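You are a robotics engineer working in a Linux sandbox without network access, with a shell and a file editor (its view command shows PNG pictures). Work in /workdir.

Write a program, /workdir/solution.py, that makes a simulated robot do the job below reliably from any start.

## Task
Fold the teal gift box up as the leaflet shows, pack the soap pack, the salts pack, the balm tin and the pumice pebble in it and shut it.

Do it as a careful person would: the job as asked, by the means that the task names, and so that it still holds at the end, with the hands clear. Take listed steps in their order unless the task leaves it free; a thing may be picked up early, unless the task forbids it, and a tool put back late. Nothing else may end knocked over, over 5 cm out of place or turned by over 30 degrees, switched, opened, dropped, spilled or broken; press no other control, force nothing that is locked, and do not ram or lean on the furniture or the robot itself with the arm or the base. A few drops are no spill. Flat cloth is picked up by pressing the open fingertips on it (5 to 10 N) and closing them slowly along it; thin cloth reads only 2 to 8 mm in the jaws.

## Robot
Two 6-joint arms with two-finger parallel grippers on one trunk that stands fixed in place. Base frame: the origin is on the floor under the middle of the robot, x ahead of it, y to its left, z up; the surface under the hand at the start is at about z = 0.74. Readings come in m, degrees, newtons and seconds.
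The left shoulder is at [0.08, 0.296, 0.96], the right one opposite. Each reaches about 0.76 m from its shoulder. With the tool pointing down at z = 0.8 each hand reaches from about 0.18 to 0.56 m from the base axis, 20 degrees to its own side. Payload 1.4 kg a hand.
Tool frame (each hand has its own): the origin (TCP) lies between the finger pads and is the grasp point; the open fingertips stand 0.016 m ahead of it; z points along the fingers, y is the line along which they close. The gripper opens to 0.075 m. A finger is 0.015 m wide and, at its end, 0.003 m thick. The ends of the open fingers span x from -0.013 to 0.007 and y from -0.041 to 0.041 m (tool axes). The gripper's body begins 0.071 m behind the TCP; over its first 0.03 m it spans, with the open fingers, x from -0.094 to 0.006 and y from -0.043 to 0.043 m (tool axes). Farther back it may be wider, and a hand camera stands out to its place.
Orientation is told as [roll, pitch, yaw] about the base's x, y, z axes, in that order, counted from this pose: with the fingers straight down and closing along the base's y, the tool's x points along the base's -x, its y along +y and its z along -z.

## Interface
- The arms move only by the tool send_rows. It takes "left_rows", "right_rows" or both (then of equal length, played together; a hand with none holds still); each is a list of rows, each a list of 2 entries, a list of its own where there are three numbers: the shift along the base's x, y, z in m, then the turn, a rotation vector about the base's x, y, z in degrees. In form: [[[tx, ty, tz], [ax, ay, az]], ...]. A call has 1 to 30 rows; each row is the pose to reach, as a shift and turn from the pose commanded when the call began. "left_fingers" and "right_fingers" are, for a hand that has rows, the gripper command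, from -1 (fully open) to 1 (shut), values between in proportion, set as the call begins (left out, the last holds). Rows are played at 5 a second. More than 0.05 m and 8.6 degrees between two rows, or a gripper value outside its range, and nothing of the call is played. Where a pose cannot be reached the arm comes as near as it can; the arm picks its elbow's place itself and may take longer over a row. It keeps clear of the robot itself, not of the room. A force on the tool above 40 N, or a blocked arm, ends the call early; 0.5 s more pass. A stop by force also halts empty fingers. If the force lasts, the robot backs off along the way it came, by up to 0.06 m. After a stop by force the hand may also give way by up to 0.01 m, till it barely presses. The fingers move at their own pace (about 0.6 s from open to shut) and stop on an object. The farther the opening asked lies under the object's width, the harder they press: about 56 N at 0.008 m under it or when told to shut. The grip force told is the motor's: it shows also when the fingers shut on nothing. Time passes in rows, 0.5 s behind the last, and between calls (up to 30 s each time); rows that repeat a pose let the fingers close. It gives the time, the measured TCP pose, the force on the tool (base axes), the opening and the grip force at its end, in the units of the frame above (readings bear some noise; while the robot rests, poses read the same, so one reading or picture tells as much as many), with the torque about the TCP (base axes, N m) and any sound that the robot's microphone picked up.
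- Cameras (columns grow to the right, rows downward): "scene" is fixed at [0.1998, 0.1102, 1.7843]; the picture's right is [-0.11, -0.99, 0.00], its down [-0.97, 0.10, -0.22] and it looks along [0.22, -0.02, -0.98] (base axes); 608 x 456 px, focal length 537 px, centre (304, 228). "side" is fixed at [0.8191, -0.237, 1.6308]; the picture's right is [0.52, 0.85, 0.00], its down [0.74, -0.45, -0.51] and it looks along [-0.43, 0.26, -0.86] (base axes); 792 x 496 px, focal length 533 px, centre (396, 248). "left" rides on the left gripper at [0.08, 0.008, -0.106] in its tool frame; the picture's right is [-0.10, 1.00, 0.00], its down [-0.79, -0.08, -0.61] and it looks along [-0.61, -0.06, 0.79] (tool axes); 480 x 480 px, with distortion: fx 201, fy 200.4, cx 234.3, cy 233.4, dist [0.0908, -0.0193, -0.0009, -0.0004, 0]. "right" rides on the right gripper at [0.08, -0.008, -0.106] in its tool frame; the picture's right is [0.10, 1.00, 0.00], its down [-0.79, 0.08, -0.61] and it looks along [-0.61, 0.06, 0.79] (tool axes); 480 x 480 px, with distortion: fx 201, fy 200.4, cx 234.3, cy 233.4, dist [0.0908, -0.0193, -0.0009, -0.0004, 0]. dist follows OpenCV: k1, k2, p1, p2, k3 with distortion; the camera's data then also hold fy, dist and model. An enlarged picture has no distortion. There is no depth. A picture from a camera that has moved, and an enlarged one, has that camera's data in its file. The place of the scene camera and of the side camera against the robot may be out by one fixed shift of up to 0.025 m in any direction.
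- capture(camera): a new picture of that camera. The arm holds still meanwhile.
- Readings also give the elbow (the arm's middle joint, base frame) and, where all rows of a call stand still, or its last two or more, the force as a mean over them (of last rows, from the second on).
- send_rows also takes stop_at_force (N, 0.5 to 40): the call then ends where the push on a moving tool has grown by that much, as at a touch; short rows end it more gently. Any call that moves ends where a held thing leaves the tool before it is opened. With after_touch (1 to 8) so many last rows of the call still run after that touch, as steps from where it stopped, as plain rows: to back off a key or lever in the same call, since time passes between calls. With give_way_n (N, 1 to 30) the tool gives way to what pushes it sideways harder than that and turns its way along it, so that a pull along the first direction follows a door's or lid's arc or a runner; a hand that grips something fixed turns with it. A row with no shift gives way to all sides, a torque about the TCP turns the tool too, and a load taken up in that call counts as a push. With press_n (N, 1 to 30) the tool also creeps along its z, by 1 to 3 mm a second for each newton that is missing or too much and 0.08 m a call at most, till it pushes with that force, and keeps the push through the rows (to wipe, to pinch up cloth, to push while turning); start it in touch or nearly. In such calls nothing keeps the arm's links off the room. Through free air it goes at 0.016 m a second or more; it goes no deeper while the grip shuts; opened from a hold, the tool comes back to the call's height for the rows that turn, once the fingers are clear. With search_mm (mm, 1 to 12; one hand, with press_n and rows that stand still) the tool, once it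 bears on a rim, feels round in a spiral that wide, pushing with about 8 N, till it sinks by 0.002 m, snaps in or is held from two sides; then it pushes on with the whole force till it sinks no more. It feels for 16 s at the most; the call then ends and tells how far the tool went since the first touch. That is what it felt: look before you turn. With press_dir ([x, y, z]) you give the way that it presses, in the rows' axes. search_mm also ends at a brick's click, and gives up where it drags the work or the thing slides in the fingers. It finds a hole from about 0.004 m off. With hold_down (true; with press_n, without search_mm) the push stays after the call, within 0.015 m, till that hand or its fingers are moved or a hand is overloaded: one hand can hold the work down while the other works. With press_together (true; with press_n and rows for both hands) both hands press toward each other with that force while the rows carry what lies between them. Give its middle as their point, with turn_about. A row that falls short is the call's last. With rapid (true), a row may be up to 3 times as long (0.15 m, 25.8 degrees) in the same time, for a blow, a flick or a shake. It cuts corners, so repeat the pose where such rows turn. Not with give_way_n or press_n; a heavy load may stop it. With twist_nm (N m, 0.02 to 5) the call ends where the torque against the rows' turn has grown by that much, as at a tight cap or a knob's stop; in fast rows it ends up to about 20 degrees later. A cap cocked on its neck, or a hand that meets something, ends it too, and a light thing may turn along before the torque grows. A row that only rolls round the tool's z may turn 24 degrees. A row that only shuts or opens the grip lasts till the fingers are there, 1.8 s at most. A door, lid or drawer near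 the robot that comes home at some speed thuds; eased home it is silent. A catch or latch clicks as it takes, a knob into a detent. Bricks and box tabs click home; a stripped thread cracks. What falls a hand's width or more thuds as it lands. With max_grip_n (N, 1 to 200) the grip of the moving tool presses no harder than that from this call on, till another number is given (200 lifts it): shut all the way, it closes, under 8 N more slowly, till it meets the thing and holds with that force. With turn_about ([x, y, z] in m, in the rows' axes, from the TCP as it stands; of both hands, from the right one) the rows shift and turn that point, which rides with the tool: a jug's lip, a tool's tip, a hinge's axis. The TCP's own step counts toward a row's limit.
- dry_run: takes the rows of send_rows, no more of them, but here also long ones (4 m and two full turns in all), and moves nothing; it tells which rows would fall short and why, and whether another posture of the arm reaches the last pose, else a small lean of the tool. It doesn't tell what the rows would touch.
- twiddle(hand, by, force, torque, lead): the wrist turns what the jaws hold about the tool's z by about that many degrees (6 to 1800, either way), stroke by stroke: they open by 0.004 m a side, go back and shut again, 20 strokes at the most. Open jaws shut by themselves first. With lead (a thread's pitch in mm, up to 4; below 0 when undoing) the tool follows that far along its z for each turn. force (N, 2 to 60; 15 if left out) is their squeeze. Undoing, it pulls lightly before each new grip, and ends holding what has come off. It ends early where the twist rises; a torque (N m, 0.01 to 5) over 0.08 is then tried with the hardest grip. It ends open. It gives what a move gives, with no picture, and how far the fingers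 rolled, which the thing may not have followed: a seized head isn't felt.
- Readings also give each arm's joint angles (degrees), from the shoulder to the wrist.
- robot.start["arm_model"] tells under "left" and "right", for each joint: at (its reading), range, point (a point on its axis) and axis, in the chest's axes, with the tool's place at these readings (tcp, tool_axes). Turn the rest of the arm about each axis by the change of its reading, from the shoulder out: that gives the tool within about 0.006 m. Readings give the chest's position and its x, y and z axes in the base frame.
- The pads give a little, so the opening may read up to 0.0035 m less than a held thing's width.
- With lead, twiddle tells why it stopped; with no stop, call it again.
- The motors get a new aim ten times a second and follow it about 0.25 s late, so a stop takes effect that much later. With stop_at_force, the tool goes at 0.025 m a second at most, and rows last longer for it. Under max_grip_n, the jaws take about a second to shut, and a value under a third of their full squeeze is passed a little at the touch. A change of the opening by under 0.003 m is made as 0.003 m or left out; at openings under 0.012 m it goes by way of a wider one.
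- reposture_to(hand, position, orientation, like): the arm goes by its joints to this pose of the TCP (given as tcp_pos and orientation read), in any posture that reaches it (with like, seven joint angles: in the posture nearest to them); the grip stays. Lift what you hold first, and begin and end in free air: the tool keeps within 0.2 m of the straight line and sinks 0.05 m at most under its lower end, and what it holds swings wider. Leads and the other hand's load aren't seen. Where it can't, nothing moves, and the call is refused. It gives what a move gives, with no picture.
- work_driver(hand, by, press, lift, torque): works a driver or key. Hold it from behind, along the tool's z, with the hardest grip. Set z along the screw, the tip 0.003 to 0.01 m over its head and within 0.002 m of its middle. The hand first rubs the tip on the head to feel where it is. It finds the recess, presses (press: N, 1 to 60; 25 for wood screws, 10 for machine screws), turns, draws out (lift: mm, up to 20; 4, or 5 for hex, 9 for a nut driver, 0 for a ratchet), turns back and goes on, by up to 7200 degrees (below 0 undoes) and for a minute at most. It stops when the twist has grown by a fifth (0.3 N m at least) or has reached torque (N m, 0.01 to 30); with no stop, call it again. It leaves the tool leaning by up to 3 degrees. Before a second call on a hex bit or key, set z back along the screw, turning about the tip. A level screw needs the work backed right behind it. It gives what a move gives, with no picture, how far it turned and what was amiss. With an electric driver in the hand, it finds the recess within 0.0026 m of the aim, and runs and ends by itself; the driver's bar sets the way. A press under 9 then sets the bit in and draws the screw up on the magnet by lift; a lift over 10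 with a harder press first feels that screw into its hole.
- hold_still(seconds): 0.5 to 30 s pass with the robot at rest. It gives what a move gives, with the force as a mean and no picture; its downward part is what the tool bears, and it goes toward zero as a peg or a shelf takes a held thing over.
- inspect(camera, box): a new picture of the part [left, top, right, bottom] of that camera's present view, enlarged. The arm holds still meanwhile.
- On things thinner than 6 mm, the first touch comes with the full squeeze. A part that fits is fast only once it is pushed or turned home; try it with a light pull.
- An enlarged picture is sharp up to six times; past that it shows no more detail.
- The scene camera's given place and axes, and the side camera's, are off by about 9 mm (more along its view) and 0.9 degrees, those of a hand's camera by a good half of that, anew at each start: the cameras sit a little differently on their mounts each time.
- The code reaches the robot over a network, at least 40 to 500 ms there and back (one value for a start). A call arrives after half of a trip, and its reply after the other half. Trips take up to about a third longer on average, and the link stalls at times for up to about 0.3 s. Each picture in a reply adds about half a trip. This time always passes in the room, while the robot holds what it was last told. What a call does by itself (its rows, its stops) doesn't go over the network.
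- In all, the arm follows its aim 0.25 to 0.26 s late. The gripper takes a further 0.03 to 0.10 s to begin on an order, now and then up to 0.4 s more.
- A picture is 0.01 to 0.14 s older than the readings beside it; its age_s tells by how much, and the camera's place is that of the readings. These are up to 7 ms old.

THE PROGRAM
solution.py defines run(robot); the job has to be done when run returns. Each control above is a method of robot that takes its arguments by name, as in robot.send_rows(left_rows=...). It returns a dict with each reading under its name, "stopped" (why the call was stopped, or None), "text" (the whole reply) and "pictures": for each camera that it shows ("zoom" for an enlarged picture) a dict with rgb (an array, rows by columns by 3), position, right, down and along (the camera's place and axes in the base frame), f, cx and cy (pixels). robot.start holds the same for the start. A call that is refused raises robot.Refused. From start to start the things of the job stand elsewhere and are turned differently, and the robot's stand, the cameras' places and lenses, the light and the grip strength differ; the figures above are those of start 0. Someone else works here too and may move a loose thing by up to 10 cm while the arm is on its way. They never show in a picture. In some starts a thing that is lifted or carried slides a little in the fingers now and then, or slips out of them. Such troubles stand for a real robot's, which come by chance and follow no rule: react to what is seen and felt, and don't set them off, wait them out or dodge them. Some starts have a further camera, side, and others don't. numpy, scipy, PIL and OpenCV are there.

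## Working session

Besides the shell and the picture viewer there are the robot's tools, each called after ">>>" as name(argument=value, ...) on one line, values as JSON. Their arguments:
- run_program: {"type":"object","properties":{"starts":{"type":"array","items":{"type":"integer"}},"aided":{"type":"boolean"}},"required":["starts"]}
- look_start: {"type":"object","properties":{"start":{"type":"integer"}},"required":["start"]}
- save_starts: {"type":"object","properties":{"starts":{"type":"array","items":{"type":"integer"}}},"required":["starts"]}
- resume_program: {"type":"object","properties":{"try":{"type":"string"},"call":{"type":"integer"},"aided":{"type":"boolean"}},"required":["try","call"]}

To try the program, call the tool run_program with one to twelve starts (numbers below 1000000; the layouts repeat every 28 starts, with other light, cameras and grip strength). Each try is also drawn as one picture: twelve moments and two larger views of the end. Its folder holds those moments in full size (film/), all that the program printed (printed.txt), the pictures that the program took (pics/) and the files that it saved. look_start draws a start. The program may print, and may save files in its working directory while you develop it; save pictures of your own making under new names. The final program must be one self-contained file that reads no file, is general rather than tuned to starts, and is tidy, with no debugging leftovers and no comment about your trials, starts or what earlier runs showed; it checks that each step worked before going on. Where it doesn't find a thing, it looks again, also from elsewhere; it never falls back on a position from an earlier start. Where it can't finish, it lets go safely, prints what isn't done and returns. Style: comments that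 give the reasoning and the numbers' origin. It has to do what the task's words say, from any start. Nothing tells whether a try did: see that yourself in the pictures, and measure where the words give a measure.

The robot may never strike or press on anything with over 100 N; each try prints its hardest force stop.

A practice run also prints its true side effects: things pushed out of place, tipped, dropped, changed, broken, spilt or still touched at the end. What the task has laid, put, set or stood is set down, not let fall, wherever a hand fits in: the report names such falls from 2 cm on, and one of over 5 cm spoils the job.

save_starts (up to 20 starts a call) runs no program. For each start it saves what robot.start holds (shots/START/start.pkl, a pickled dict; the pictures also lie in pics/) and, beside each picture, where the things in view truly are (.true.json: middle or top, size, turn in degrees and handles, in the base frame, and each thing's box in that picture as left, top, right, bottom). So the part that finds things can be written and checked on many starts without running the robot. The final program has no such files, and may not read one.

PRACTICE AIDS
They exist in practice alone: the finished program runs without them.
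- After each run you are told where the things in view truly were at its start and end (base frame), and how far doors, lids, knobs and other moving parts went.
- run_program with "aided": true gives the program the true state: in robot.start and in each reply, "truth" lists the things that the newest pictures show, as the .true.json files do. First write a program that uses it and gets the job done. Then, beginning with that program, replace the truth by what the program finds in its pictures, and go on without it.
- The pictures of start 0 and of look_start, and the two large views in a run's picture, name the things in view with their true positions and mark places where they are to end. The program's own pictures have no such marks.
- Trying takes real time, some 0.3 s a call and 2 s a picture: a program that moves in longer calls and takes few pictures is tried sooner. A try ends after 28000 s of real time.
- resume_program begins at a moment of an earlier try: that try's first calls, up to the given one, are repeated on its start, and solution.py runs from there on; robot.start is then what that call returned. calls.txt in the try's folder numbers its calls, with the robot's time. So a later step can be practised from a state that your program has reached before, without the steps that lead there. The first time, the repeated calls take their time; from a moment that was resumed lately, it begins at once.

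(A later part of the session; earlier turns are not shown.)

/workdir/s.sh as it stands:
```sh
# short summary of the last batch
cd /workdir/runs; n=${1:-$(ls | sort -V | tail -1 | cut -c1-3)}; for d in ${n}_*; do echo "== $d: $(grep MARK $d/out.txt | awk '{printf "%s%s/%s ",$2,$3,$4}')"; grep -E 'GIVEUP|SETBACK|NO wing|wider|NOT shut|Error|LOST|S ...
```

>>> run_program(starts=[112,113,114,115,116,117,118,119,120,121,122,123], aided=true)

```text
start 112: the program ran to its end; ended at 1229 s after 546 calls; force stops 0; side effects: none; picture: runs/100_start112/film.png
truly, at the start (base frame, m): teal gift box middle [0.386, 0.062, 0.741], turned -159.0 degrees; soap pack middle [0.326, 0.433, 0.751], turned -120.0 degrees; teal gift box inside top [0.387, 0.061, 0.743], turned -159.0 degrees; salts pack middle [0.531, -0.302, 0.751], turned -141.0 degrees; balm tin middle [0.316, -0.293, 0.75], turned 1.0 degrees; pumice pebble middle [0.446, 0.416, 0.751], turned 67.0 degrees; teal gift box wall top middle [0.335, 0.196, 0.741], turned to -0.0 degrees (shut 90.0, open 0.0); teal gift box inner wall middle [0.325, 0.221, 0.741], turned to 0.0 degrees (shut 90.0, open 0.0); teal gift box right back ear middle [0.311, -0.091, 0.741], turned to 0.0 degrees (shut 90.0, open 0.0); teal gift box front wall middle [0.344, 0.17, 0.741], turned to -0.0 degrees (shut 90.0, open 0.0); teal gift box back wall middle [0.428, -0.046, 0.741], turned to -0.0 degrees (shut 90.0, open 0.0); teal gift box right side middle [0.269, 0.017, 0.741], turned to 0.0 degrees (shut 90.0, open 0.0); teal gift box left front ear middle [0.461, 0.217, 0.741], turned to -0.0 degrees (shut 90.0, open 0.0); teal gift box right lid wing middle [0.361, -0.194, 0.741], turned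 to 0.0 degrees (shut 90.0, open 0.0); teal gift box right front ear middle [0.227, 0.126, 0.741], turned to -0.0 degrees (shut 90.0, open 0.0); teal gift box lid middle [0.468, -0.149, 0.741], turned to 0.0 degrees (shut 90.0, open 0.0)
truly, at the end (base frame, m): teal gift box middle [0.42, 0.103, 0.741], turned 175.0 degrees; soap pack middle [0.463, 0.131, 0.754], turned 175.0 degrees; teal gift box inside top [0.42, 0.102, 0.743], turned 175.0 degrees; salts pack middle [0.454, 0.062, 0.754], turned 175.0 degrees; balm tin middle [0.372, 0.069, 0.753], turned -124.0 degrees; pumice pebble middle [0.385, 0.139, 0.754], turned -4.0 degrees; teal gift box right front ear middle [0.355, 0.198, 0.766], turned to 89.6 degrees (shut 90.0, open 0.0); teal gift box wall top middle [0.428, 0.192, 0.79], turned to 85.5 degrees (shut 90.0, open 0.0); teal gift box front wall middle [0.428, 0.195, 0.766], turned to 89.4 degrees (shut 90.0, open 0.0); teal gift box inner wall middle [0.427, 0.188, 0.766], turned to 93.6 degrees (shut 90.0, open 0.0); teal gift box lid flap middle [0.427, 0.183, 0.763], turned to 85.5 degrees (shut 90.0, open 0.0); teal gift box right side middle [0.319, 0.112, 0.766], turned to 89.6 degrees (shut 90.0, open 0.0); teal gift box left front ear middle [0.5, 0.185, 0.766], turned to 89.6 degrees (shut 90.0, open 0.0); teal gift box right lid wing middle [0.324, 0.107, 0.767], turned to 92.5 degrees (shut 90.0, open 0.0); teal gift box lid middle [0.419, 0.097, 0.786], turned to 94.3 degrees (shut 90.0, open 0.0)
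truly, parts that move: teal gift box wall top turns from 90 (shut) to 0 (open) degrees: -0 at the start, -0 to 89.4 on the way, 85.5 at the end; teal gift box inner wall turns from 90 (shut) to 0 (open) degrees: 0 at the start, 0 to 129.7 on the way, 93.6 at the end; teal gift box right back ear turns from 90 (shut) to 0 (open) degrees: 0 at the start, -23.7 to 156.9 on the way, 90.1 at the end; teal gift box front wall turns from 90 (shut) to 0 (open) degrees: -0 at the start, -2.1 to 90.6 on the way, 89.4 at the end; teal gift box back wall turns from 90 (shut) to 0 (open) degrees: -0 at the start, -2.4 to 90.6 on the way, 87.9 at the end; teal gift box right side turns from 90 (shut) to 0 (open) degrees: 0 at the start, 0 to 145.9 on the way, 89.6 at the end; teal gift box left front ear turns from 90 (shut) to 0 (open) degrees: -0 at the start, -29.3 to 145.9 on the way, 89.6 at the end; teal gift box right lid wing turns from 90 (shut) to 0 (open) degrees: 0 at the start, 0 to 155.4 on the way, 92.5 at the end

start 113: the program ran to its end; ended at 1210 s after 567 calls; force stops 0; side effects: none; picture: runs/100_start113/film.png
truly, at the start (base frame, m): teal gift box middle [0.384, 0.113, 0.741], turned -164.0 degrees; soap pack middle [0.346, 0.401, 0.751], turned 178.0 degrees; teal gift box inside top [0.385, 0.111, 0.743], turned -164.0 degrees; salts pack middle [0.466, -0.288, 0.751], turned 3.0 degrees; balm tin middle [0.368, -0.315, 0.75], turned -84.0 degrees; pumice pebble middle [0.448, 0.451, 0.751], turned -122.0 degrees; teal gift box wall top middle [0.345, 0.25, 0.741], turned to -0.0 degrees (shut 90.0, open 0.0); teal gift box inner wall middle [0.338, 0.276, 0.741], turned to 0.0 degrees (shut 90.0, open 0.0);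 teal gift box front wall middle [0.353, 0.224, 0.741], turned to -0.0 degrees (shut 90.0, open 0.0); teal gift box right back ear middle [0.295, -0.033, 0.741], turned to 0.0 degrees (shut 90.0, open 0.0); teal gift box right front ear middle [0.232, 0.191, 0.741], turned to -0.0 degrees (shut 90.0, open 0.0); teal gift box right lid wing middle [0.336, -0.14, 0.741], turned to 0.0 degrees (shut 90.0, open 0.0); teal gift box right side middle [0.263, 0.078, 0.741], turned to 0.0 degrees (shut 90.0, open 0.0); teal gift box left front ear middle [0.473, 0.26, 0.741], turned to -0.0 degrees (shut 90.0, open 0.0); teal gift box back wall middle [0.416, 0.001, 0.741], turned to -0.0 degrees (shut 90.0, open 0.0); teal gift box lid middle [0.446, -0.105, 0.741], turned to 0.0 degrees (shut 90.0, open 0.0)
truly, at the end (base frame, m): teal gift box middle [0.411, 0.114, 0.741], turned 180.0 degrees; soap pack middle [0.449, 0.145, 0.754], turned 179.0 degrees; teal gift box inside top [0.411, 0.112, 0.743], turned 180.0 degrees; salts pack middle [0.45, 0.076, 0.754], turned 0.0 degrees; balm tin middle [0.371, 0.073, 0.753], turned -172.0 degrees; pumice pebble middle [0.368, 0.147, 0.754], turned 180.0 degrees; teal gift box right front ear middle [0.339, 0.203, 0.766], turned to 89.6 degrees (shut 90.0, open 0.0); teal gift box wall top middle [0.411, 0.203, 0.79], turned to 85.0 degrees (shut 90.0, open 0.0); teal gift box front wall middle [0.412, 0.206, 0.766], turned to 89.4 degrees (shut 90.0, open 0.0); teal gift box inner wall middle [0.411, 0.199, 0.767], turned to 94.1 degrees (shut 90.0, open 0.0); teal gift box lid flap middle [0.411, 0.194, 0.763], turned to 85.4 degrees (shut 90.0, open 0.0); teal gift box left front ear middle [0.484, 0.202, 0.766], turned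 to 89.6 degrees (shut 90.0, open 0.0); teal gift box right side middle [0.309, 0.115, 0.766], turned to 89.6 degrees (shut 90.0, open 0.0); teal gift box right lid wing middle [0.315, 0.11, 0.767], turned to 94.6 degrees (shut 90.0, open 0.0); teal gift box lid middle [0.411, 0.107, 0.786], turned to 94.4 degrees (shut 90.0, open 0.0)
truly, parts that move: teal gift box wall top turns from 90 (shut) to 0 (open) degrees: -0 at the start, -0 to 89 on the way, 85 at the end; teal gift box inner wall turns from 90 (shut) to 0 (open) degrees: 0 at the start, 0 to 133.9 on the way, 94.1 at the end; teal gift box front wall turns from 90 (shut) to 0 (open) degrees: -0 at the start, -1.2 to 90.6 on the way, 89.4 at the end; teal gift box right back ear turns from 90 (shut) to 0 (open) degrees: 0 at the start, -23.7 to 156.4 on the way, 90 at the end; teal gift box right front ear turns from 90 (shut) to 0 (open) degrees: -0 at the start, -23.3 to 145.9 on the way, 89.6 at the end; teal gift box right lid wing turns from 90 (shut) to 0 (open) degrees: 0 at the start, 0 to 159.1 on the way, 94.6 at the end; teal gift box right side turns from 90 (shut) to 0 (open) degrees: 0 at the start, 0 to 145.9 on the way, 89.6 at the end; teal gift box left front ear turns from 90 (shut) to 0 (open) degrees: -0 at the start, -30 to 145.6 on the way, 89.6 at the end

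start 114: the program ran to its end; ended at 1363 s after 543 calls; force stops 0; side effects: none; picture: runs/100_start114/film.png
truly, at the start (base frame, m): teal gift box middle [0.38, -0.041, 0.741], turned 165.0 degrees; soap pack middle [0.302, 0.296, 0.751], turned 143.0 degrees; teal gift box inside top [0.379, -0.043, 0.743], turned 165.0 degrees; salts pack middle [0.507, -0.453, 0.751], turned -64.0 degrees; balm tin middle [0.376, -0.446, 0.75], turned -87.0 degrees; pumice pebble middle [0.489, 0.251, 0.751], turned 12.0 degrees; teal gift box lid middle [0.322, -0.26, 0.741], turned to 0.0 degrees (shut 90.0, open 0.0); teal gift box back wall middle [0.35, -0.153, 0.741], turned to -0.0 degrees (shut 90.0, open 0.0); teal gift box right lid wing middle [0.209, -0.234, 0.741], turned to 0.0 degrees (shut 90.0, open 0.0); teal gift box left lid wing middle [0.433, -0.293, 0.741], turned to 0.0 degrees (shut 90.0, open 0.0); teal gift box right back ear middle [0.229, -0.121, 0.741], turned to 0.0 degrees (shut 90.0, open 0.0); teal gift box lid flap middle [0.295, -0.363, 0.741], turned to 0.0 degrees (shut 90.0, open 0.0); teal gift box left back ear middle [0.472, -0.185, 0.741], turned to 0.0 degrees (shut 90.0, open 0.0); teal gift box right side middle [0.258, -0.009, 0.741], turned to 0.0 degrees (shut 90.0, open 0.0); teal gift box left side middle [0.501, -0.073, 0.741], turned to 0.0 degrees (shut 90.0, open 0.0); teal gift box front wall middle [0.41, 0.071, 0.741], turned to -0.0 degrees (shut 90.0, open 0.0)
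truly, at the end (base frame, m): teal gift box middle [0.416, 0.065, 0.741], turned 177.0 degrees; soap pack middle [0.456, 0.095, 0.754], turned 176.0 degrees; teal gift box inside top [0.416, 0.063, 0.743], turned 177.0 degrees; salts pack middle [0.454, 0.015, 0.754], turned -4.0 degrees; balm tin middle [0.371, 0.024, 0.753], turned -179.0 degrees; pumice pebble middle [0.38, 0.099, 0.754], turned -3.0 degrees; teal gift box right front ear middle [0.349, 0.158, 0.766], turned to 89.6 degrees (shut 90.0, open 0.0); teal gift box wall top middle [0.422, 0.153, 0.79], turned to 85.9 degrees (shut 90.0, open 0.0); teal gift box front wall middle [0.422, 0.157, 0.766], turned to 89.4 degrees (shut 90.0, open 0.0); teal gift box inner wall middle [0.421, 0.15, 0.766], turned to 93.3 degrees (shut 90.0, open 0.0); teal gift box lid flap middle [0.421, 0.145, 0.763], turned to 85.5 degrees (shut 90.0, open 0.0); teal gift box left front ear middle [0.494, 0.149, 0.766], turned to 89.6 degrees (shut 90.0, open 0.0)
truly, parts that move: teal gift box lid turns from 90 (shut) to 0 (open) degrees: 0 at the start, -1.7 to 94.7 on the way, 94.3 at the end; teal gift box back wall turns from 90 (shut) to 0 (open) degrees: -0 at the start, -1.7 to 90.5 on the way, 87.9 at the end; teal gift box right lid wing turns from 90 (shut) to 0 (open) degrees: 0 at the start, 0 to 154.9 on the way, 90.3 at the end; teal gift box left lid wing turns from 90 (shut) to 0 (open) degrees: 0 at the start, -0.1 to 154.8 on the way, 90.3 at the end; teal gift box right back ear turns from 90 (shut) to 0 (open) degrees: 0 at the start, -23.9 to 156.8 on the way, 90.1 at the end; teal gift box lid flap turns from 90 (shut) to 0 (open) degrees: 0 at the start, 0 to 119.3 on the way, 85.5 at the end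; teal gift box left back ear turns from 90 (shut) to 0 (open) degrees: 0 at the start, -34.2 to 157 on the way, 90.1 at the end; teal gift box right side turns from 90 (shut) to 0 (open) degrees: 0 at the start, 0 to 146 on the way, 89.6 at the end

start 115: the program ran to its end; ended at 1263 s after 583 calls; force stops 0; side effects: none; picture: runs/100_start115/film.png
truly, at the start (base frame, m): teal gift box middle [0.45, 0.032, 0.741], turned 160.0 degrees; soap pack middle [0.411, 0.302, 0.751], turned -107.0 degrees; teal gift box inside top [0.449, 0.031, 0.743], turned 160.0 degrees; salts pack middle [0.565, -0.362, 0.751], turned -66.0 degrees; balm tin middle [0.365, -0.398, 0.75], turned 103.0 degrees; pumice pebble middle [0.524, 0.317, 0.751], turned 170.0 degrees; teal gift box right side middle [0.332, 0.075, 0.741], turned to 0.0 degrees (shut 90.0, open 0.0); teal gift box right front ear middle [0.372, 0.186, 0.741], turned to -0.0 degrees (shut 90.0, open 0.0); teal gift box right back ear middle [0.292, -0.033, 0.741], turned to 0.0 degrees (shut 90.0, open 0.0); teal gift box right lid wing middle [0.262, -0.144, 0.741], turned to 0.0 degrees (shut 90.0, open 0.0); teal gift box front wall middle [0.49, 0.141, 0.741], turned to -0.0 degrees (shut 90.0, open 0.0); teal gift box lid middle [0.372, -0.18, 0.741], turned to 0.0 degrees (shut 90.0, open 0.0); teal gift box wall top middle [0.499, 0.167, 0.741], turned to -0.0 degrees (shut 90.0, open 0.0); teal gift box back wall middle [0.41, -0.076, 0.741], turned to -0.0 degrees (shut 90.0, open 0.0); teal gift box inner wall middle [0.508, 0.192, 0.741], turned to 0.0 degrees (shut 90.0, open 0.0); teal gift box lid flap middle [0.336, -0.28, 0.741], turned to 0.0 degrees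 (shut 90.0, open 0.0)
truly, at the end (base frame, m): teal gift box middle [0.385, 0.065, 0.741], turned 177.0 degrees; soap pack middle [0.429, 0.098, 0.754], turned 177.0 degrees; teal gift box inside top [0.385, 0.063, 0.743], turned 177.0 degrees; salts pack middle [0.425, 0.019, 0.754], turned -3.0 degrees; balm tin middle [0.343, 0.028, 0.753], turned 9.0 degrees; pumice pebble middle [0.349, 0.1, 0.754], turned 177.0 degrees; teal gift box right front ear middle [0.318, 0.157, 0.766], turned to 89.6 degrees (shut 90.0, open 0.0); teal gift box wall top middle [0.39, 0.154, 0.79], turned to 85.5 degrees (shut 90.0, open 0.0); teal gift box front wall middle [0.39, 0.157, 0.766], turned to 89.4 degrees (shut 90.0, open 0.0); teal gift box inner wall middle [0.39, 0.15, 0.766], turned to 93.6 degrees (shut 90.0, open 0.0); teal gift box lid flap middle [0.39, 0.146, 0.763], turned to 86.4 degrees (shut 90.0, open 0.0); teal gift box left front ear middle [0.462, 0.149, 0.766], turned to 89.6 degrees (shut 90.0, open 0.0)
truly, parts that move: teal gift box right side turns from 90 (shut) to 0 (open) degrees: 0 at the start, 0 to 144.4 on the way, 89.6 at the end; teal gift box right front ear turns from 90 (shut) to 0 (open) degrees: -0 at the start, -19.3 to 144.7 on the way, 89.6 at the end; teal gift box right back ear turns from 90 (shut) to 0 (open) degrees: 0 at the start, -19.6 to 156.4 on the way, 91.2 at the end; teal gift box right lid wing turns from 90 (shut) to 0 (open) degrees: 0 at the start, 0 to 157.9 on the way, 94.2 at the end; teal gift box front wall turns from 90 (shut) to 0 (open) degrees: -0 at the start, -3.1 to 90.6 on the way, 89.4 at the end; teal gift box lid turns from 90 (shut) to 0 (open) degrees: 0 at the start, -2.8 to 93.5 on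 the way, 93.5 at the end; teal gift box wall top turns from 90 (shut) to 0 (open) degrees: -0 at the start, -0 to 89.4 on the way, 85.5 at the end; teal gift box back wall turns from 90 (shut) to 0 (open) degrees: -0 at the start, -4.6 to 90.7 on the way, 88.7 at the end

start 116: the program ran to its end; ended at 1483 s after 593 calls; force stops 0; side effects: none; picture: runs/100_start116/film.png
truly, at the start (base frame, m): teal gift box middle [0.441, 0.136, 0.741], turned 171.0 degrees; soap pack middle [0.399, 0.375, 0.751], turned 168.0 degrees; teal gift box inside top [0.441, 0.134, 0.743], turned 171.0 degrees; salts pack middle [0.523, -0.318, 0.751], turned 48.0 degrees; balm tin middle [0.433, -0.374, 0.75], turned 175.0 degrees; pumice pebble middle [0.569, 0.406, 0.751], turned 39.0 degrees; teal gift box right front ear middle [0.335, 0.271, 0.741], turned to -0.0 degrees (shut 90.0, open 0.0); teal gift box right side middle [0.317, 0.155, 0.741], turned to 0.0 degrees (shut 90.0, open 0.0); teal gift box front wall middle [0.459, 0.25, 0.741], turned to -0.0 degrees (shut 90.0, open 0.0); teal gift box wall top middle [0.463, 0.277, 0.741], turned to -0.0 degrees (shut 90.0, open 0.0); teal gift box inner wall middle [0.467, 0.304, 0.741], turned to 0.0 degrees (shut 90.0, open 0.0); teal gift box right back ear middle [0.299, 0.041, 0.741], turned to 0.0 degrees (shut 90.0, open 0.0); teal gift box back wall middle [0.423, 0.022, 0.741], turned to -0.0 degrees (shut 90.0, open 0.0); teal gift box left front ear middle [0.583, 0.233, 0.741], turned to -0.0 degrees (shut 90.0, open 0.0); teal gift box left side middle [0.565, 0.117, 0.741], turned to 0.0 degrees (shut 90.0, open 0.0); teal gift box lid flap middle [0.39, -0.192, 0.741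], turned to 0.0 degrees (shut 90.0, open 0.0)
truly, at the end (base frame, m): teal gift box middle [0.41, 0.053, 0.741], turned 167.0 degrees; soap pack middle [0.457, 0.076, 0.754], turned 167.0 degrees; teal gift box inside top [0.41, 0.051, 0.743], turned 167.0 degrees; salts pack middle [0.443, 0.005, 0.754], turned -13.0 degrees; balm tin middle [0.362, 0.023, 0.753], turned 71.0 degrees; pumice pebble middle [0.378, 0.096, 0.754], turned -14.0 degrees; teal gift box right front ear middle [0.36, 0.155, 0.766], turned to 89.6 degrees (shut 90.0, open 0.0); teal gift box wall top middle [0.43, 0.139, 0.79], turned to 85.6 degrees (shut 90.0, open 0.0); teal gift box front wall middle [0.431, 0.142, 0.766], turned to 89.4 degrees (shut 90.0, open 0.0); teal gift box inner wall middle [0.429, 0.135, 0.766], turned to 93.5 degrees (shut 90.0, open 0.0); teal gift box lid flap middle [0.429, 0.131, 0.763], turned to 86.3 degrees (shut 90.0, open 0.0)
truly, parts that move: teal gift box right front ear turns from 90 (shut) to 0 (open) degrees: -0 at the start, -7.4 to 146.2 on the way, 89.6 at the end; teal gift box right side turns from 90 (shut) to 0 (open) degrees: 0 at the start, 0 to 139.6 on the way, 89.6 at the end; teal gift box front wall turns from 90 (shut) to 0 (open) degrees: -0 at the start, -2.5 to 90.6 on the way, 89.4 at the end; teal gift box wall top turns from 90 (shut) to 0 (open) degrees: -0 at the start, -0 to 89.4 on the way, 85.6 at the end; teal gift box inner wall turns from 90 (shut) to 0 (open) degrees: 0 at the start, 0 to 128.4 on the way, 93.5 at the end; teal gift box right back ear turns from 90 (shut) to 0 (open) degrees: 0 at the start, -7.7 to 155.7 on the way, 91.2 at the end; teal gift box back wall turns from 90 (shut) to 0 (open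) degrees: -0 at the start, -3.2 to 90.7 on the way, 88.7 at the end; teal gift box left front ear turns from 90 (shut) to 0 (open) degrees: -0 at the start, -31.9 to 146.1 on the way, 89.6 at the end

start 117: the program ran to its end; ended at 1193 s after 574 calls; force stops 0; side effects: none; picture: runs/100_start117/film.png
truly, at the start (base frame, m): teal gift box middle [0.491, 0.063, 0.741], turned 160.0 degrees; soap pack middle [0.351, 0.33, 0.751], turned -59.0 degrees; teal gift box inside top [0.49, 0.062, 0.743], turned 160.0 degrees; salts pack middle [0.509, -0.359, 0.751], turned -1.0 degrees; balm tin middle [0.416, -0.412, 0.75], turned 127.0 degrees; pumice pebble middle [0.503, 0.363, 0.751], turned -136.0 degrees; teal gift box right lid wing middle [0.305, -0.114, 0.741], turned to 0.0 degrees (shut 90.0, open 0.0); teal gift box right side middle [0.373, 0.105, 0.741], turned to 0.0 degrees (shut 90.0, open 0.0); teal gift box right front ear middle [0.412, 0.216, 0.741], turned to -0.0 degrees (shut 90.0, open 0.0); teal gift box right back ear middle [0.334, -0.003, 0.741], turned to 0.0 degrees (shut 90.0, open 0.0); teal gift box lid middle [0.415, -0.15, 0.741], turned to 0.0 degrees (shut 90.0, open 0.0); teal gift box back wall middle [0.452, -0.046, 0.741], turned to -0.0 degrees (shut 90.0, open 0.0); teal gift box lid flap middle [0.379, -0.25, 0.741], turned to 0.0 degrees (shut 90.0, open 0.0); teal gift box front wall middle [0.53, 0.172, 0.741], turned to -0.0 degrees (shut 90.0, open 0.0); teal gift box wall top middle [0.539, 0.198, 0.741], turned to -0.0 degrees (shut 90.0, open 0.0); teal gift box inner wall middle [0.548, 0.223, 0.741], turned to 0.0 degrees (shut 90.0, open 0.0)
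truly, at the end (base frame, m): teal gift box middle [0.403, 0.071, 0.741], turned 175.0 degrees; soap pack middle [0.447, 0.104, 0.754], turned -5.0 degrees; teal gift box inside top [0.403, 0.069, 0.743], turned 175.0 degrees; salts pack middle [0.441, 0.029, 0.754], turned -6.0 degrees; balm tin middle [0.36, 0.034, 0.753], turned 32.0 degrees; pumice pebble middle [0.367, 0.112, 0.754], turned 174.0 degrees; teal gift box right front ear middle [0.338, 0.165, 0.766], turned to 89.6 degrees (shut 90.0, open 0.0); teal gift box wall top middle [0.41, 0.159, 0.79], turned to 85.2 degrees (shut 90.0, open 0.0); teal gift box front wall middle [0.41, 0.162, 0.766], turned to 89.4 degrees (shut 90.0, open 0.0); teal gift box inner wall middle [0.41, 0.155, 0.767], turned to 93.9 degrees (shut 90.0, open 0.0); teal gift box lid flap middle [0.409, 0.151, 0.763], turned to 86.1 degrees (shut 90.0, open 0.0); teal gift box left front ear middle [0.482, 0.153, 0.766], turned to 89.6 degrees (shut 90.0, open 0.0); teal gift box right side middle [0.301, 0.079, 0.766], turned to 89.6 degrees (shut 90.0, open 0.0)
truly, parts that move: teal gift box right lid wing turns from 90 (shut) to 0 (open) degrees: 0 at the start, 0 to 156.8 on the way, 91.9 at the end; teal gift box right side turns from 90 (shut) to 0 (open) degrees: 0 at the start, 0 to 146.5 on the way, 89.6 at the end; teal gift box right front ear turns from 90 (shut) to 0 (open) degrees: -0 at the start, -24.9 to 145.6 on the way, 89.6 at the end; teal gift box right back ear turns from 90 (shut) to 0 (open) degrees: 0 at the start, -25.3 to 156.7 on the way, 91.3 at the end; teal gift box lid turns from 90 (shut) to 0 (open) degrees: 0 at the start, -2.5 to 94 on the way, 91.6 at the end; teal gift box back wall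 turns from 90 (shut) to 0 (open) degrees: -0 at the start, -1 to 90.6 on the way, 90.6 at the end; teal gift box lid flap turns from 90 (shut) to 0 (open) degrees: 0 at the start, 0 to 120.6 on the way, 86.1 at the end; teal gift box front wall turns from 90 (shut) to 0 (open) degrees: -0 at the start, -1.4 to 90.6 on the way, 89.4 at the end

start 118: the program ran to its end; ended at 1332 s after 627 calls; force stops 3, the hardest at 54 N; side effects: none; picture: runs/100_start118/film.png
truly, at the start (base frame, m): teal gift box middle [0.439, 0.111, 0.741], turned 172.0 degrees; soap pack middle [0.394, 0.403, 0.751], turned 167.0 degrees; teal gift box inside top [0.438, 0.11, 0.743], turned 172.0 degrees; salts pack middle [0.576, -0.344, 0.751], turned 74.0 degrees; balm tin middle [0.412, -0.306, 0.75], turned 6.0 degrees; pumice pebble middle [0.517, 0.365, 0.751], turned -162.0 degrees; teal gift box right front ear middle [0.331, 0.246, 0.741], turned to -0.0 degrees (shut 90.0, open 0.0); teal gift box front wall middle [0.455, 0.226, 0.741], turned to -0.0 degrees (shut 90.0, open 0.0); teal gift box wall top middle [0.459, 0.253, 0.741], turned to -0.0 degrees (shut 90.0, open 0.0); teal gift box inner wall middle [0.463, 0.28, 0.741], turned to 0.0 degrees (shut 90.0, open 0.0); teal gift box right side middle [0.314, 0.129, 0.741], turned to 0.0 degrees (shut 90.0, open 0.0); teal gift box left front ear middle [0.58, 0.209, 0.741], turned to -0.0 degrees (shut 90.0, open 0.0); teal gift box left side middle [0.563, 0.093, 0.741], turned to 0.0 degrees (shut 90.0, open 0.0); teal gift box right back ear middle [0.298, 0.015, 0.741], turned to 0.0 degrees (shut 90.0, open 0.0); teal gift box back wall middle [0.422, -0.003, 0.741],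 turned to -0.0 degrees (shut 90.0, open 0.0); teal gift box lid flap middle [0.391, -0.218, 0.741], turned to 0.0 degrees (shut 90.0, open 0.0)
truly, at the end (base frame, m): teal gift box middle [0.398, 0.008, 0.741], turned -179.0 degrees; soap pack middle [0.437, 0.044, 0.754], turned 180.0 degrees; teal gift box inside top [0.398, 0.007, 0.743], turned -179.0 degrees; salts pack middle [0.441, -0.032, 0.754], turned 3.0 degrees; balm tin middle [0.357, -0.033, 0.753], turned -83.0 degrees; pumice pebble middle [0.354, 0.044, 0.754], turned -179.0 degrees; teal gift box right front ear middle [0.324, 0.096, 0.766], turned to 89.6 degrees (shut 90.0, open 0.0); teal gift box wall top middle [0.397, 0.097, 0.79], turned to 83.8 degrees (shut 90.0, open 0.0); teal gift box front wall middle [0.397, 0.1, 0.766], turned to 89.4 degrees (shut 90.0, open 0.0)
truly, parts that move: teal gift box right front ear turns from 90 (shut) to 0 (open) degrees: -0 at the start, -16.2 to 146.1 on the way, 89.6 at the end; teal gift box front wall turns from 90 (shut) to 0 (open) degrees: -0 at the start, -0.3 to 90.6 on the way, 89.4 at the end; teal gift box wall top turns from 90 (shut) to 0 (open) degrees: -0 at the start, -0.1 to 88.5 on the way, 83.8 at the end; teal gift box inner wall turns from 90 (shut) to 0 (open) degrees: 0 at the start, 0 to 148.5 on the way, 95.3 at the end; teal gift box right side turns from 90 (shut) to 0 (open) degrees: 0 at the start, 0 to 143.3 on the way, 89.6 at the end; teal gift box left front ear turns from 90 (shut) to 0 (open) degrees: -0 at the start, -35.2 to 145.6 on the way, 89.6 at the end; teal gift box left side turns from 90 (shut) to 0 (open) degrees: 0 at the start, 0 to 149.7 on the way, 89.6 at the end; teal gift box right back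 ear turns from 90 (shut) to 0 (open) degrees: 0 at the start, -16.6 to 156.1 on the way, 91.4 at the end

start 119: the program ran to its end; ended at 1321 s after 543 calls; force stops 0; side effects: none; picture: runs/100_start119/film.png
truly, at the start (base frame, m): teal gift box middle [0.422, -0.029, 0.741], turned 151.0 degrees; soap pack middle [0.407, 0.344, 0.751], turned 148.0 degrees; teal gift box inside top [0.421, -0.03, 0.743], turned 151.0 degrees; salts pack middle [0.516, -0.404, 0.751], turned -99.0 degrees; balm tin middle [0.42, -0.394, 0.75], turned 71.0 degrees; pumice pebble middle [0.562, 0.364, 0.751], turned 113.0 degrees; teal gift box right front ear middle [0.368, 0.135, 0.741], turned to -0.0 degrees (shut 90.0, open 0.0); teal gift box right side middle [0.312, 0.031, 0.741], turned to 0.0 degrees (shut 90.0, open 0.0); teal gift box front wall middle [0.477, 0.073, 0.741], turned to -0.0 degrees (shut 90.0, open 0.0); teal gift box right back ear middle [0.257, -0.07, 0.741], turned to 0.0 degrees (shut 90.0, open 0.0); teal gift box wall top middle [0.49, 0.097, 0.741], turned to -0.0 degrees (shut 90.0, open 0.0); teal gift box inner wall middle [0.503, 0.121, 0.741], turned to -0.0 degrees (shut 90.0, open 0.0); teal gift box right lid wing middle [0.211, -0.175, 0.741], turned to 0.0 degrees (shut 90.0, open 0.0); teal gift box back wall middle [0.367, -0.13, 0.741], turned to -0.0 degrees (shut 90.0, open 0.0); teal gift box lid middle [0.314, -0.227, 0.741], turned to -0.0 degrees (shut 90.0, open 0.0); teal gift box lid flap middle [0.263, -0.321, 0.741], turned to 0.0 degrees (shut 90.0, open 0.0)
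truly, at the end (base frame, m): teal gift box middle [0.429, 0.078, 0.741], turned 180.0 degrees; soap pack middle [0.472, 0.11, 0.754], turned 179.0 degrees; teal gift box inside top [0.429, 0.076, 0.743], turned 180.0 degrees; salts pack middle [0.474, 0.036, 0.754], turned -180.0 degrees; balm tin middle [0.386, 0.033, 0.753], turned -19.0 degrees; pumice pebble middle [0.39, 0.112, 0.754], turned 0.0 degrees; teal gift box right front ear middle [0.357, 0.166, 0.766], turned to 89.6 degrees (shut 90.0, open 0.0); teal gift box wall top middle [0.429, 0.166, 0.79], turned to 80.0 degrees (shut 90.0, open 0.0); teal gift box front wall middle [0.429, 0.169, 0.766], turned to 89.5 degrees (shut 90.0, open 0.0); teal gift box inner wall middle [0.429, 0.162, 0.767], turned to 99.1 degrees (shut 90.0, open 0.0); teal gift box lid flap middle [0.429, 0.158, 0.763], turned to 85.6 degrees (shut 90.0, open 0.0); teal gift box left front ear middle [0.502, 0.166, 0.766], turned to 89.6 degrees (shut 90.0, open 0.0)
truly, parts that move: teal gift box right front ear turns from 90 (shut) to 0 (open) degrees: -0 at the start, -25.1 to 145.9 on the way, 89.6 at the end; teal gift box right side turns from 90 (shut) to 0 (open) degrees: 0 at the start, 0 to 146.6 on the way, 89.6 at the end; teal gift box front wall turns from 90 (shut) to 0 (open) degrees: -0 at the start, -2.4 to 90.6 on the way, 89.5 at the end; teal gift box right back ear turns from 90 (shut) to 0 (open) degrees: 0 at the start, -25.6 to 157 on the way, 90.5 at the end; teal gift box wall top turns from 90 (shut) to 0 (open) degrees: -0 at the start, -0 to 82.6 on the way, 80 at the end; teal gift box inner wall turns from 90 (shut) to 0 (open) degrees: -0 at the start, -0 to 122.5 on the way, 99.1 at the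 end; teal gift box right lid wing turns from 90 (shut) to 0 (open) degrees: 0 at the start, 0 to 160.7 on the way, 95.9 at the end; teal gift box back wall turns from 90 (shut) to 0 (open) degrees: -0 at the start, -1.9 to 90.6 on the way, 90 at the end

start 120: the program ran to its end; ended at 1609 s after 623 calls; force stops 0; side effects: none; picture: runs/100_start120/film.png
truly, at the start (base frame, m): teal gift box middle [0.47, 0.05, 0.741], turned -167.0 degrees; soap pack middle [0.438, 0.323, 0.751], turned 122.0 degrees; teal gift box inside top [0.47, 0.048, 0.743], turned -167.0 degrees; salts pack middle [0.579, -0.39, 0.751], turned -58.0 degrees; balm tin middle [0.397, -0.351, 0.75], turned -39.0 degrees; pumice pebble middle [0.636, 0.305, 0.751], turned -163.0 degrees; teal gift box right front ear middle [0.321, 0.135, 0.741], turned to -0.0 degrees (shut 90.0, open 0.0); teal gift box right lid wing middle [0.411, -0.2, 0.741], turned to 0.0 degrees (shut 90.0, open 0.0); teal gift box right back ear middle [0.375, -0.092, 0.741], turned to 0.0 degrees (shut 90.0, open 0.0); teal gift box right side middle [0.348, 0.02, 0.741], turned to 0.0 degrees (shut 90.0, open 0.0); teal gift box front wall middle [0.443, 0.162, 0.741], turned to -0.0 degrees (shut 90.0, open 0.0); teal gift box wall top middle [0.437, 0.189, 0.741], turned to -0.0 degrees (shut 90.0, open 0.0); teal gift box inner wall middle [0.43, 0.215, 0.741], turned to 0.0 degrees (shut 90.0, open 0.0); teal gift box lid middle [0.523, -0.17, 0.741], turned to 0.0 degrees (shut 90.0, open 0.0); teal gift box back wall middle [0.497, -0.063, 0.741], turned to -0.0 degrees (shut 90.0, open 0.0); teal gift box lid flap middle [0.547, -0.273, 0.741], turned to 0.0 degrees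 (shut 90.0, open 0.0)
truly, at the end (base frame, m): teal gift box middle [0.482, 0.108, 0.741], turned 168.0 degrees; soap pack middle [0.528, 0.129, 0.754], turned 167.0 degrees; teal gift box inside top [0.482, 0.106, 0.743], turned 168.0 degrees; salts pack middle [0.52, 0.056, 0.754], turned -13.0 degrees; balm tin middle [0.427, 0.076, 0.753], turned -140.0 degrees; pumice pebble middle [0.442, 0.147, 0.754], turned 169.0 degrees; teal gift box right front ear middle [0.43, 0.209, 0.766], turned to 89.6 degrees (shut 90.0, open 0.0); teal gift box wall top middle [0.501, 0.194, 0.79], turned to 84.8 degrees (shut 90.0, open 0.0); teal gift box front wall middle [0.501, 0.197, 0.766], turned to 89.4 degrees (shut 90.0, open 0.0); teal gift box inner wall middle [0.5, 0.19, 0.767], turned to 94.3 degrees (shut 90.0, open 0.0); teal gift box right side middle [0.383, 0.129, 0.766], turned to 89.6 degrees (shut 90.0, open 0.0); teal gift box lid flap middle [0.499, 0.186, 0.763], turned to 85.3 degrees (shut 90.0, open 0.0); teal gift box right lid wing middle [0.387, 0.124, 0.767], turned to 93.1 degrees (shut 90.0, open 0.0)
truly, parts that move: teal gift box right front ear turns from 90 (shut) to 0 (open) degrees: -0 at the start, -9.6 to 145.7 on the way, 89.6 at the end; teal gift box right lid wing turns from 90 (shut) to 0 (open) degrees: 0 at the start, 0 to 156.5 on the way, 93.1 at the end; teal gift box right back ear turns from 90 (shut) to 0 (open) degrees: 0 at the start, -9.8 to 157.1 on the way, 90.1 at the end; teal gift box right side turns from 90 (shut) to 0 (open) degrees: 0 at the start, 0 to 140.6 on the way, 89.6 at the end; teal gift box front wall turns from 90 (shut) to 0 (open) degrees: -0 at the start, -2.4 to 90.6 on the way, 89.4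 at the end; teal gift box wall top turns from 90 (shut) to 0 (open) degrees: -0 at the start, -0 to 89.4 on the way, 84.8 at the end; teal gift box inner wall turns from 90 (shut) to 0 (open) degrees: 0 at the start, 0 to 126.3 on the way, 94.3 at the end; teal gift box lid turns from 90 (shut) to 0 (open) degrees: 0 at the start, -2.2 to 94.7 on the way, 94.5 at the end

start 121: the program ran to its end; ended at 1382 s after 579 calls; force stops 1, the hardest at 40 N; side effects: none; picture: runs/100_start121/film.png
truly, at the start (base frame, m): teal gift box middle [0.494, 0.104, 0.741], turned -171.0 degrees; soap pack middle [0.357, 0.398, 0.751], turned -63.0 degrees; teal gift box inside top [0.494, 0.103, 0.743], turned -171.0 degrees; salts pack middle [0.543, -0.38, 0.751], turned -123.0 degrees; balm tin middle [0.4, -0.339, 0.75], turned 57.0 degrees; pumice pebble middle [0.58, 0.391, 0.751], turned -110.0 degrees; teal gift box right front ear middle [0.351, 0.2, 0.741], turned to -0.0 degrees (shut 90.0, open 0.0); teal gift box right side middle [0.37, 0.084, 0.741], turned to 0.0 degrees (shut 90.0, open 0.0); teal gift box front wall middle [0.475, 0.219, 0.741], turned to -0.0 degrees (shut 90.0, open 0.0); teal gift box wall top middle [0.471, 0.246, 0.741], turned to -0.0 degrees (shut 90.0, open 0.0); teal gift box inner wall middle [0.467, 0.272, 0.741], turned to 0.0 degrees (shut 90.0, open 0.0); teal gift box right back ear middle [0.389, -0.03, 0.741], turned to 0.0 degrees (shut 90.0, open 0.0); teal gift box right lid wing middle [0.417, -0.141, 0.741], turned to 0.0 degrees (shut 90.0, open 0.0); teal gift box back wall middle [0.513, -0.01, 0.741], turned to -0.0 degrees (shut 90.0, open 0.0); teal gift box left front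 ear middle [0.599, 0.24, 0.741], turned to -0.0 degrees (shut 90.0, open 0.0); teal gift box left side middle [0.618, 0.125, 0.741], turned to 0.0 degrees (shut 90.0, open 0.0)
truly, at the end (base frame, m): teal gift box middle [0.413, 0.081, 0.741], turned 174.0 degrees; soap pack middle [0.46, 0.109, 0.754], turned -6.0 degrees; teal gift box inside top [0.413, 0.079, 0.743], turned 174.0 degrees; salts pack middle [0.452, 0.034, 0.754], turned 172.0 degrees; balm tin middle [0.371, 0.043, 0.753], turned -111.0 degrees; pumice pebble middle [0.378, 0.119, 0.754], turned 174.0 degrees; teal gift box right front ear middle [0.351, 0.176, 0.766], turned to 89.6 degrees (shut 90.0, open 0.0); teal gift box wall top middle [0.423, 0.169, 0.79], turned to 86.0 degrees (shut 90.0, open 0.0); teal gift box front wall middle [0.423, 0.172, 0.766], turned to 89.4 degrees (shut 90.0, open 0.0); teal gift box inner wall middle [0.422, 0.165, 0.766], turned to 93.1 degrees (shut 90.0, open 0.0); teal gift box lid flap middle [0.422, 0.16, 0.763], turned to 85.5 degrees (shut 90.0, open 0.0); teal gift box right side middle [0.312, 0.092, 0.766], turned to 89.6 degrees (shut 90.0, open 0.0); teal gift box left front ear middle [0.495, 0.16, 0.766], turned to 89.6 degrees (shut 90.0, open 0.0); teal gift box right lid wing middle [0.316, 0.087, 0.767], turned to 90.4 degrees (shut 90.0, open 0.0)
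truly, parts that move: teal gift box right front ear turns from 90 (shut) to 0 (open) degrees: -0 at the start, -18.5 to 145.2 on the way, 89.6 at the end; teal gift box right side turns from 90 (shut) to 0 (open) degrees: 0 at the start, 0 to 144.1 on the way, 89.6 at the end; teal gift box front wall turns from 90 (shut) to 0 (open) degrees: -0 at the start, -0.7 to 90.6 on the way, 89.4 at the end; teal gift box wall top turns from 90 (shut) to 0 (open) degrees: -0 at the start, -0 to 89.8 on the way, 86 at the end; teal gift box inner wall turns from 90 (shut) to 0 (open) degrees: 0 at the start, -1.3 to 121.7 on the way, 93.1 at the end; teal gift box right back ear turns from 90 (shut) to 0 (open) degrees: 0 at the start, -18.8 to 157 on the way, 90 at the end; teal gift box right lid wing turns from 90 (shut) to 0 (open) degrees: 0 at the start, 0 to 159.6 on the way, 90.4 at the end; teal gift box back wall turns from 90 (shut) to 0 (open) degrees: -0 at the start, -2.2 to 90.6 on the way, 87.9 at the end

start 122: the program ran to its end; ended at 1197 s after 540 calls; force stops 1, the hardest at 45 N; side effects: none; picture: runs/100_start122/film.png
truly, at the start (base frame, m): teal gift box middle [0.479, 0.009, 0.741], turned 155.0 degrees; soap pack middle [0.379, 0.274, 0.751], turned -131.0 degrees; teal gift box inside top [0.478, 0.007, 0.743], turned 155.0 degrees; salts pack middle [0.561, -0.437, 0.751], turned 104.0 degrees; balm tin middle [0.41, -0.401, 0.75], turned 103.0 degrees; pumice pebble middle [0.492, 0.294, 0.751], turned 40.0 degrees; teal gift box lid middle [0.384, -0.196, 0.741], turned to 0.0 degrees (shut 90.0, open 0.0); teal gift box right lid wing middle [0.277, -0.151, 0.741], turned to 0.0 degrees (shut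 90.0, open 0.0); teal gift box lid flap middle [0.339, -0.293, 0.741], turned to 0.0 degrees (shut 90.0, open 0.0); teal gift box back wall middle [0.43, -0.096, 0.741], turned to -0.0 degrees (shut 90.0, open 0.0); teal gift box left lid wing middle [0.487, -0.248, 0.741], turned to 0.0 degrees (shut 90.0, open 0.0); teal gift box right side middle [0.365, 0.062, 0.741], turned to 0.0 degrees (shut 90.0, open 0.0); teal gift box right back ear middle [0.317, -0.043, 0.741], turned to 0.0 degrees (shut 90.0, open 0.0); teal gift box right front ear middle [0.415, 0.168, 0.741], turned to -0.0 degrees (shut 90.0, open 0.0); teal gift box left back ear middle [0.544, -0.149, 0.741], turned to 0.0 degrees (shut 90.0, open 0.0); teal gift box front wall middle [0.528, 0.114, 0.741], turned to -0.0 degrees (shut 90.0, open 0.0)
truly, at the end (base frame, m): teal gift box middle [0.406, 0.062, 0.741], turned 175.0 degrees; soap pack middle [0.448, 0.095, 0.754], turned 175.0 degrees; teal gift box inside top [0.405, 0.06, 0.743], turned 175.0 degrees; salts pack middle [0.441, 0.017, 0.754], turned 175.0 degrees; balm tin middle [0.363, 0.026, 0.753], turned 8.0 degrees; pumice pebble middle [0.366, 0.1, 0.754], turned -6.0 degrees; teal gift box right front ear middle [0.341, 0.157, 0.766], turned to 89.6 degrees (shut 90.0, open 0.0); teal gift box wall top middle [0.414, 0.15, 0.79], turned to 84.7 degrees (shut 90.0, open 0.0); teal gift box front wall middle [0.414, 0.154, 0.766], turned to 89.4 degrees (shut 90.0, open 0.0); teal gift box inner wall middle [0.413, 0.147, 0.767], turned to 94.4 degrees (shut 90.0, open 0.0); teal gift box lid flap middle [0.413, 0.142, 0.763], turned to 85.6 degrees (shut 90.0, open 0.0); teal gift box left front ear middle [0.486,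 0.144, 0.766], turned to 89.6 degrees (shut 90.0, open 0.0)
truly, parts that move: teal gift box lid turns from 90 (shut) to 0 (open) degrees: 0 at the start, -2.9 to 94.7 on the way, 91.7 at the end; teal gift box right lid wing turns from 90 (shut) to 0 (open) degrees: 0 at the start, 0 to 159.2 on the way, 93.4 at the end; teal gift box lid flap turns from 90 (shut) to 0 (open) degrees: 0 at the start, 0 to 119.5 on the way, 85.6 at the end; teal gift box back wall turns from 90 (shut) to 0 (open) degrees: -0 at the start, -3.1 to 90.6 on the way, 90.5 at the end; teal gift box left lid wing turns from 90 (shut) to 0 (open) degrees: 0 at the start, 0 to 157.9 on the way, 93.9 at the end; teal gift box right side turns from 90 (shut) to 0 (open) degrees: 0 at the start, 0 to 144.6 on the way, 89.6 at the end; teal gift box right back ear turns from 90 (shut) to 0 (open) degrees: 0 at the start, -20.2 to 156.4 on the way, 90.4 at the end; teal gift box right front ear turns from 90 (shut) to 0 (open) degrees: -0 at the start, -19.8 to 145.5 on the way, 89.6 at the end

start 123: the program ran to its end; ended at 1486 s after 621 calls; force stops 0; side effects: none; picture: runs/100_start123/film.png
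truly, at the start (base frame, m): teal gift box middle [0.485, 0.141, 0.741], turned 170.0 degrees; soap pack middle [0.491, 0.407, 0.751], turned 176.0 degrees; teal gift box inside top [0.484, 0.139, 0.743], turned 170.0 degrees; salts pack middle [0.587, -0.366, 0.751], turned -161.0 degrees; balm tin middle [0.463, -0.362, 0.75], turned 175.0 degrees; pumice pebble middle [0.625, 0.394, 0.751], turned -135.0 degrees; teal gift box right front ear middle [0.382, 0.279, 0.741], turned to -0.0 degrees (shut 90.0, open 0.0); teal gift box lid flap middle [0.425, -0.186, 0.741], turned to 0.0 degrees (shut 90.0, open 0.0); teal gift box inner wall middle [0.515, 0.308, 0.741], turned to 0.0 degrees (shut 90.0, open 0.0); teal gift box wall top middle [0.51, 0.282, 0.741], turned to -0.0 degrees (shut 90.0, open 0.0); teal gift box right side middle [0.361, 0.163, 0.741], turned to 0.0 degrees (shut 90.0, open 0.0); teal gift box front wall middle [0.505, 0.255, 0.741], turned to -0.0 degrees (shut 90.0, open 0.0)
truly, at the end (base frame, m): teal gift box middle [0.414, 0.052, 0.741], turned 168.0 degrees; soap pack middle [0.466, 0.076, 0.754], turned 167.0 degrees; teal gift box inside top [0.414, 0.05, 0.743], turned 168.0 degrees; salts pack middle [0.449, 0.004, 0.754], turned 168.0 degrees; balm tin middle [0.366, 0.023, 0.753], turned 72.0 degrees; pumice pebble middle [0.384, 0.09, 0.754], turned 168.0 degrees; teal gift box right front ear middle [0.362, 0.153, 0.766], turned to 89.6 degrees (shut 90.0, open 0.0); teal gift box wall top middle [0.433, 0.139, 0.79], turned to 85.4 degrees (shut 90.0, open 0.0); teal gift box front wall middle [0.434, 0.142, 0.766], turned to 89.4 degrees (shut 90.0, open 0.0); teal gift box inner wall middle [0.432, 0.135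, 0.766], turned to 93.7 degrees (shut 90.0, open 0.0); teal gift box lid flap middle [0.431, 0.131, 0.763], turned to 86.4 degrees (shut 90.0, open 0.0)
truly, parts that move: teal gift box right front ear turns from 90 (shut) to 0 (open) degrees: -0 at the start, -18.1 to 145.2 on the way, 89.6 at the end; teal gift box lid flap turns from 90 (shut) to 0 (open) degrees: 0 at the start, 0 to 118.5 on the way, 86.4 at the end; teal gift box inner wall turns from 90 (shut) to 0 (open) degrees: 0 at the start, 0 to 139.6 on the way, 93.7 at the end; teal gift box wall top turns from 90 (shut) to 0 (open) degrees: -0 at the start, -0 to 89.4 on the way, 85.4 at the end; teal gift box right side turns from 90 (shut) to 0 (open) degrees: 0 at the start, 0 to 144 on the way, 89.6 at the end; teal gift box front wall turns from 90 (shut) to 0 (open) degrees: -0 at the start, -1.9 to 90.6 on the way, 89.4 at the end; teal gift box lid turns from 90 (shut) to 0 (open) degrees: 0 at the start, -2.2 to 93.5 on the way, 93.5 at the end; teal gift box right lid wing turns from 90 (shut) to 0 (open) degrees: 0 at the start, 0 to 156.3 on the way, 92.9 at the end
```

```bash
cd /workdir; ./s.sh 100 8 | sed -E 's/[a-l][0-9]+\/T[0-9]+ //g'
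```

```text
== 100_start112: m546/T1210 
 >> 287 heard: click, click
298 rolled B[ 5 0 -1] fw89/88 wt88/86 iw91/86 ns89/90 nW48/44
== 100_start113: m567/T1191 
 >> 288 heard: click, click
299 rolled B[ 5 -3 -1] fw89/89 wt88/89 iw92/90 lf50/50 ns89/89
== 100_start114: m543/T1342 
 >> 283 heard: click, click
294 rolled B[ 7 -1 0] fw89/88 wt88/91 iw91/91 lf50/49
== 100_start115: m583/T1244 
 >> 288 heard: click, click
299 rolled B[-7 -2 0] fw89/88 wt88/91 iw91/91 lf49/50
316 LOST 0.26 bw5/0 lf44/49
SETBACK 321 fold the back wall up the box is not seen in the shape it should have
338 LOST 0.30 bw4/4 lf43/43
SETBACK 343 fold the back wall up the box is not seen in the shape it should have
== 100_start116: m593/T1463 
 >> 301 heard: click, click
312 rolled B[3 1 0] fw89/87 wt88/89 iw91/89 lf50/51
341 NO wing r p[ 125 -253 110] e[ 6 -9 2] w0.0 g0 F[-8 2 2] B[-3 9 3] 
== 100_start117: m574/T1174 
 >> 319 heard: click, click
330 rolled B[1 1 0] fw89/86 wt88/90 iw92/90 lf51/52
== 100_start118: m627/T1314 
 >> 57 row 15 (right): 54 N 
 >> 58 right hand out of reach, : row 1 (row 1: joint 4 at its end (1 is at the shoulder); short by 0.019 m and 5.0 d
 >> 59 right hand out of reach, : row 1 (row 1: joint 4 at its end (1 is at the shoulder); short by 0.019 m and 6.0 d
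 >> 117 row 12 (left): 40 N 
 >> 132 row 16 (left): 42 N 
 >> 321 heard: click, click
332 rolled B[-11 -3 0] fw89/89 wt87/93 iw92/93 lf49/50 ffe90/80 ns89/90
533 LOST 0.33 bw5/5 fbe92/91 nbe92/91
== 100_start119: m543/T1302 
278 wider r p[15 73 15] e[-10 1 3] w29.2 g0 F[-6 -9 15] B[3 6 3] wt69/0 iw108/72
283 wider r p[15 74 15] e[-10 0 2] w31.0 g0 F[-8 -8 15] B[3 6 3] wt69/0 iw111/72
 >> 285 heard: click, click
296 rolled B[-2 3 0] fw90/91 wt82/91 iw97/92 lf51/51
== 100_start120: 
603 LOST 0.37
SETBACK 605 shut the lid the box is not seen in the shape it should have
608 LOST 0.13 l94/45 ffe90/90 fW94/96
SETBACK 611 shut the lid the box is not seen in the shape it should have
614 LOST 0.11 
SETBACK 617 shut the lid the box is not seen in the shape it should have
620 LOST 0.10 
GIVEUP the box is not seen in the shape it should have
== 100_start121: m579/T1363 
 >> 201 row 17 (left): blocked (hand on something outside)
 >> 288 heard: click, click
300 rolled B[ 3 -4 0] fw89/90 wt88/94 iw91/94 lf49/50
 >> 403 row 3 (right): 40 N 
== 100_start122: m540/T1178 
 >> 97 row 16 (left): 45 N 
 >> 282 heard: click, click
293 rolled B[ 4 -4 -2] fw89/87 wt87/87 iw92/88 lf50/51
== 100_start123: m621/T1466 
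 >> 299 heard: click, click
310 rolled B[6 2 0] fw89/91 wt88/91 iw91/91 lf50/50
 >> 418 row 2 (right): blocked (hand on something outside)
 >> 432 row 13 (right): blocked
```

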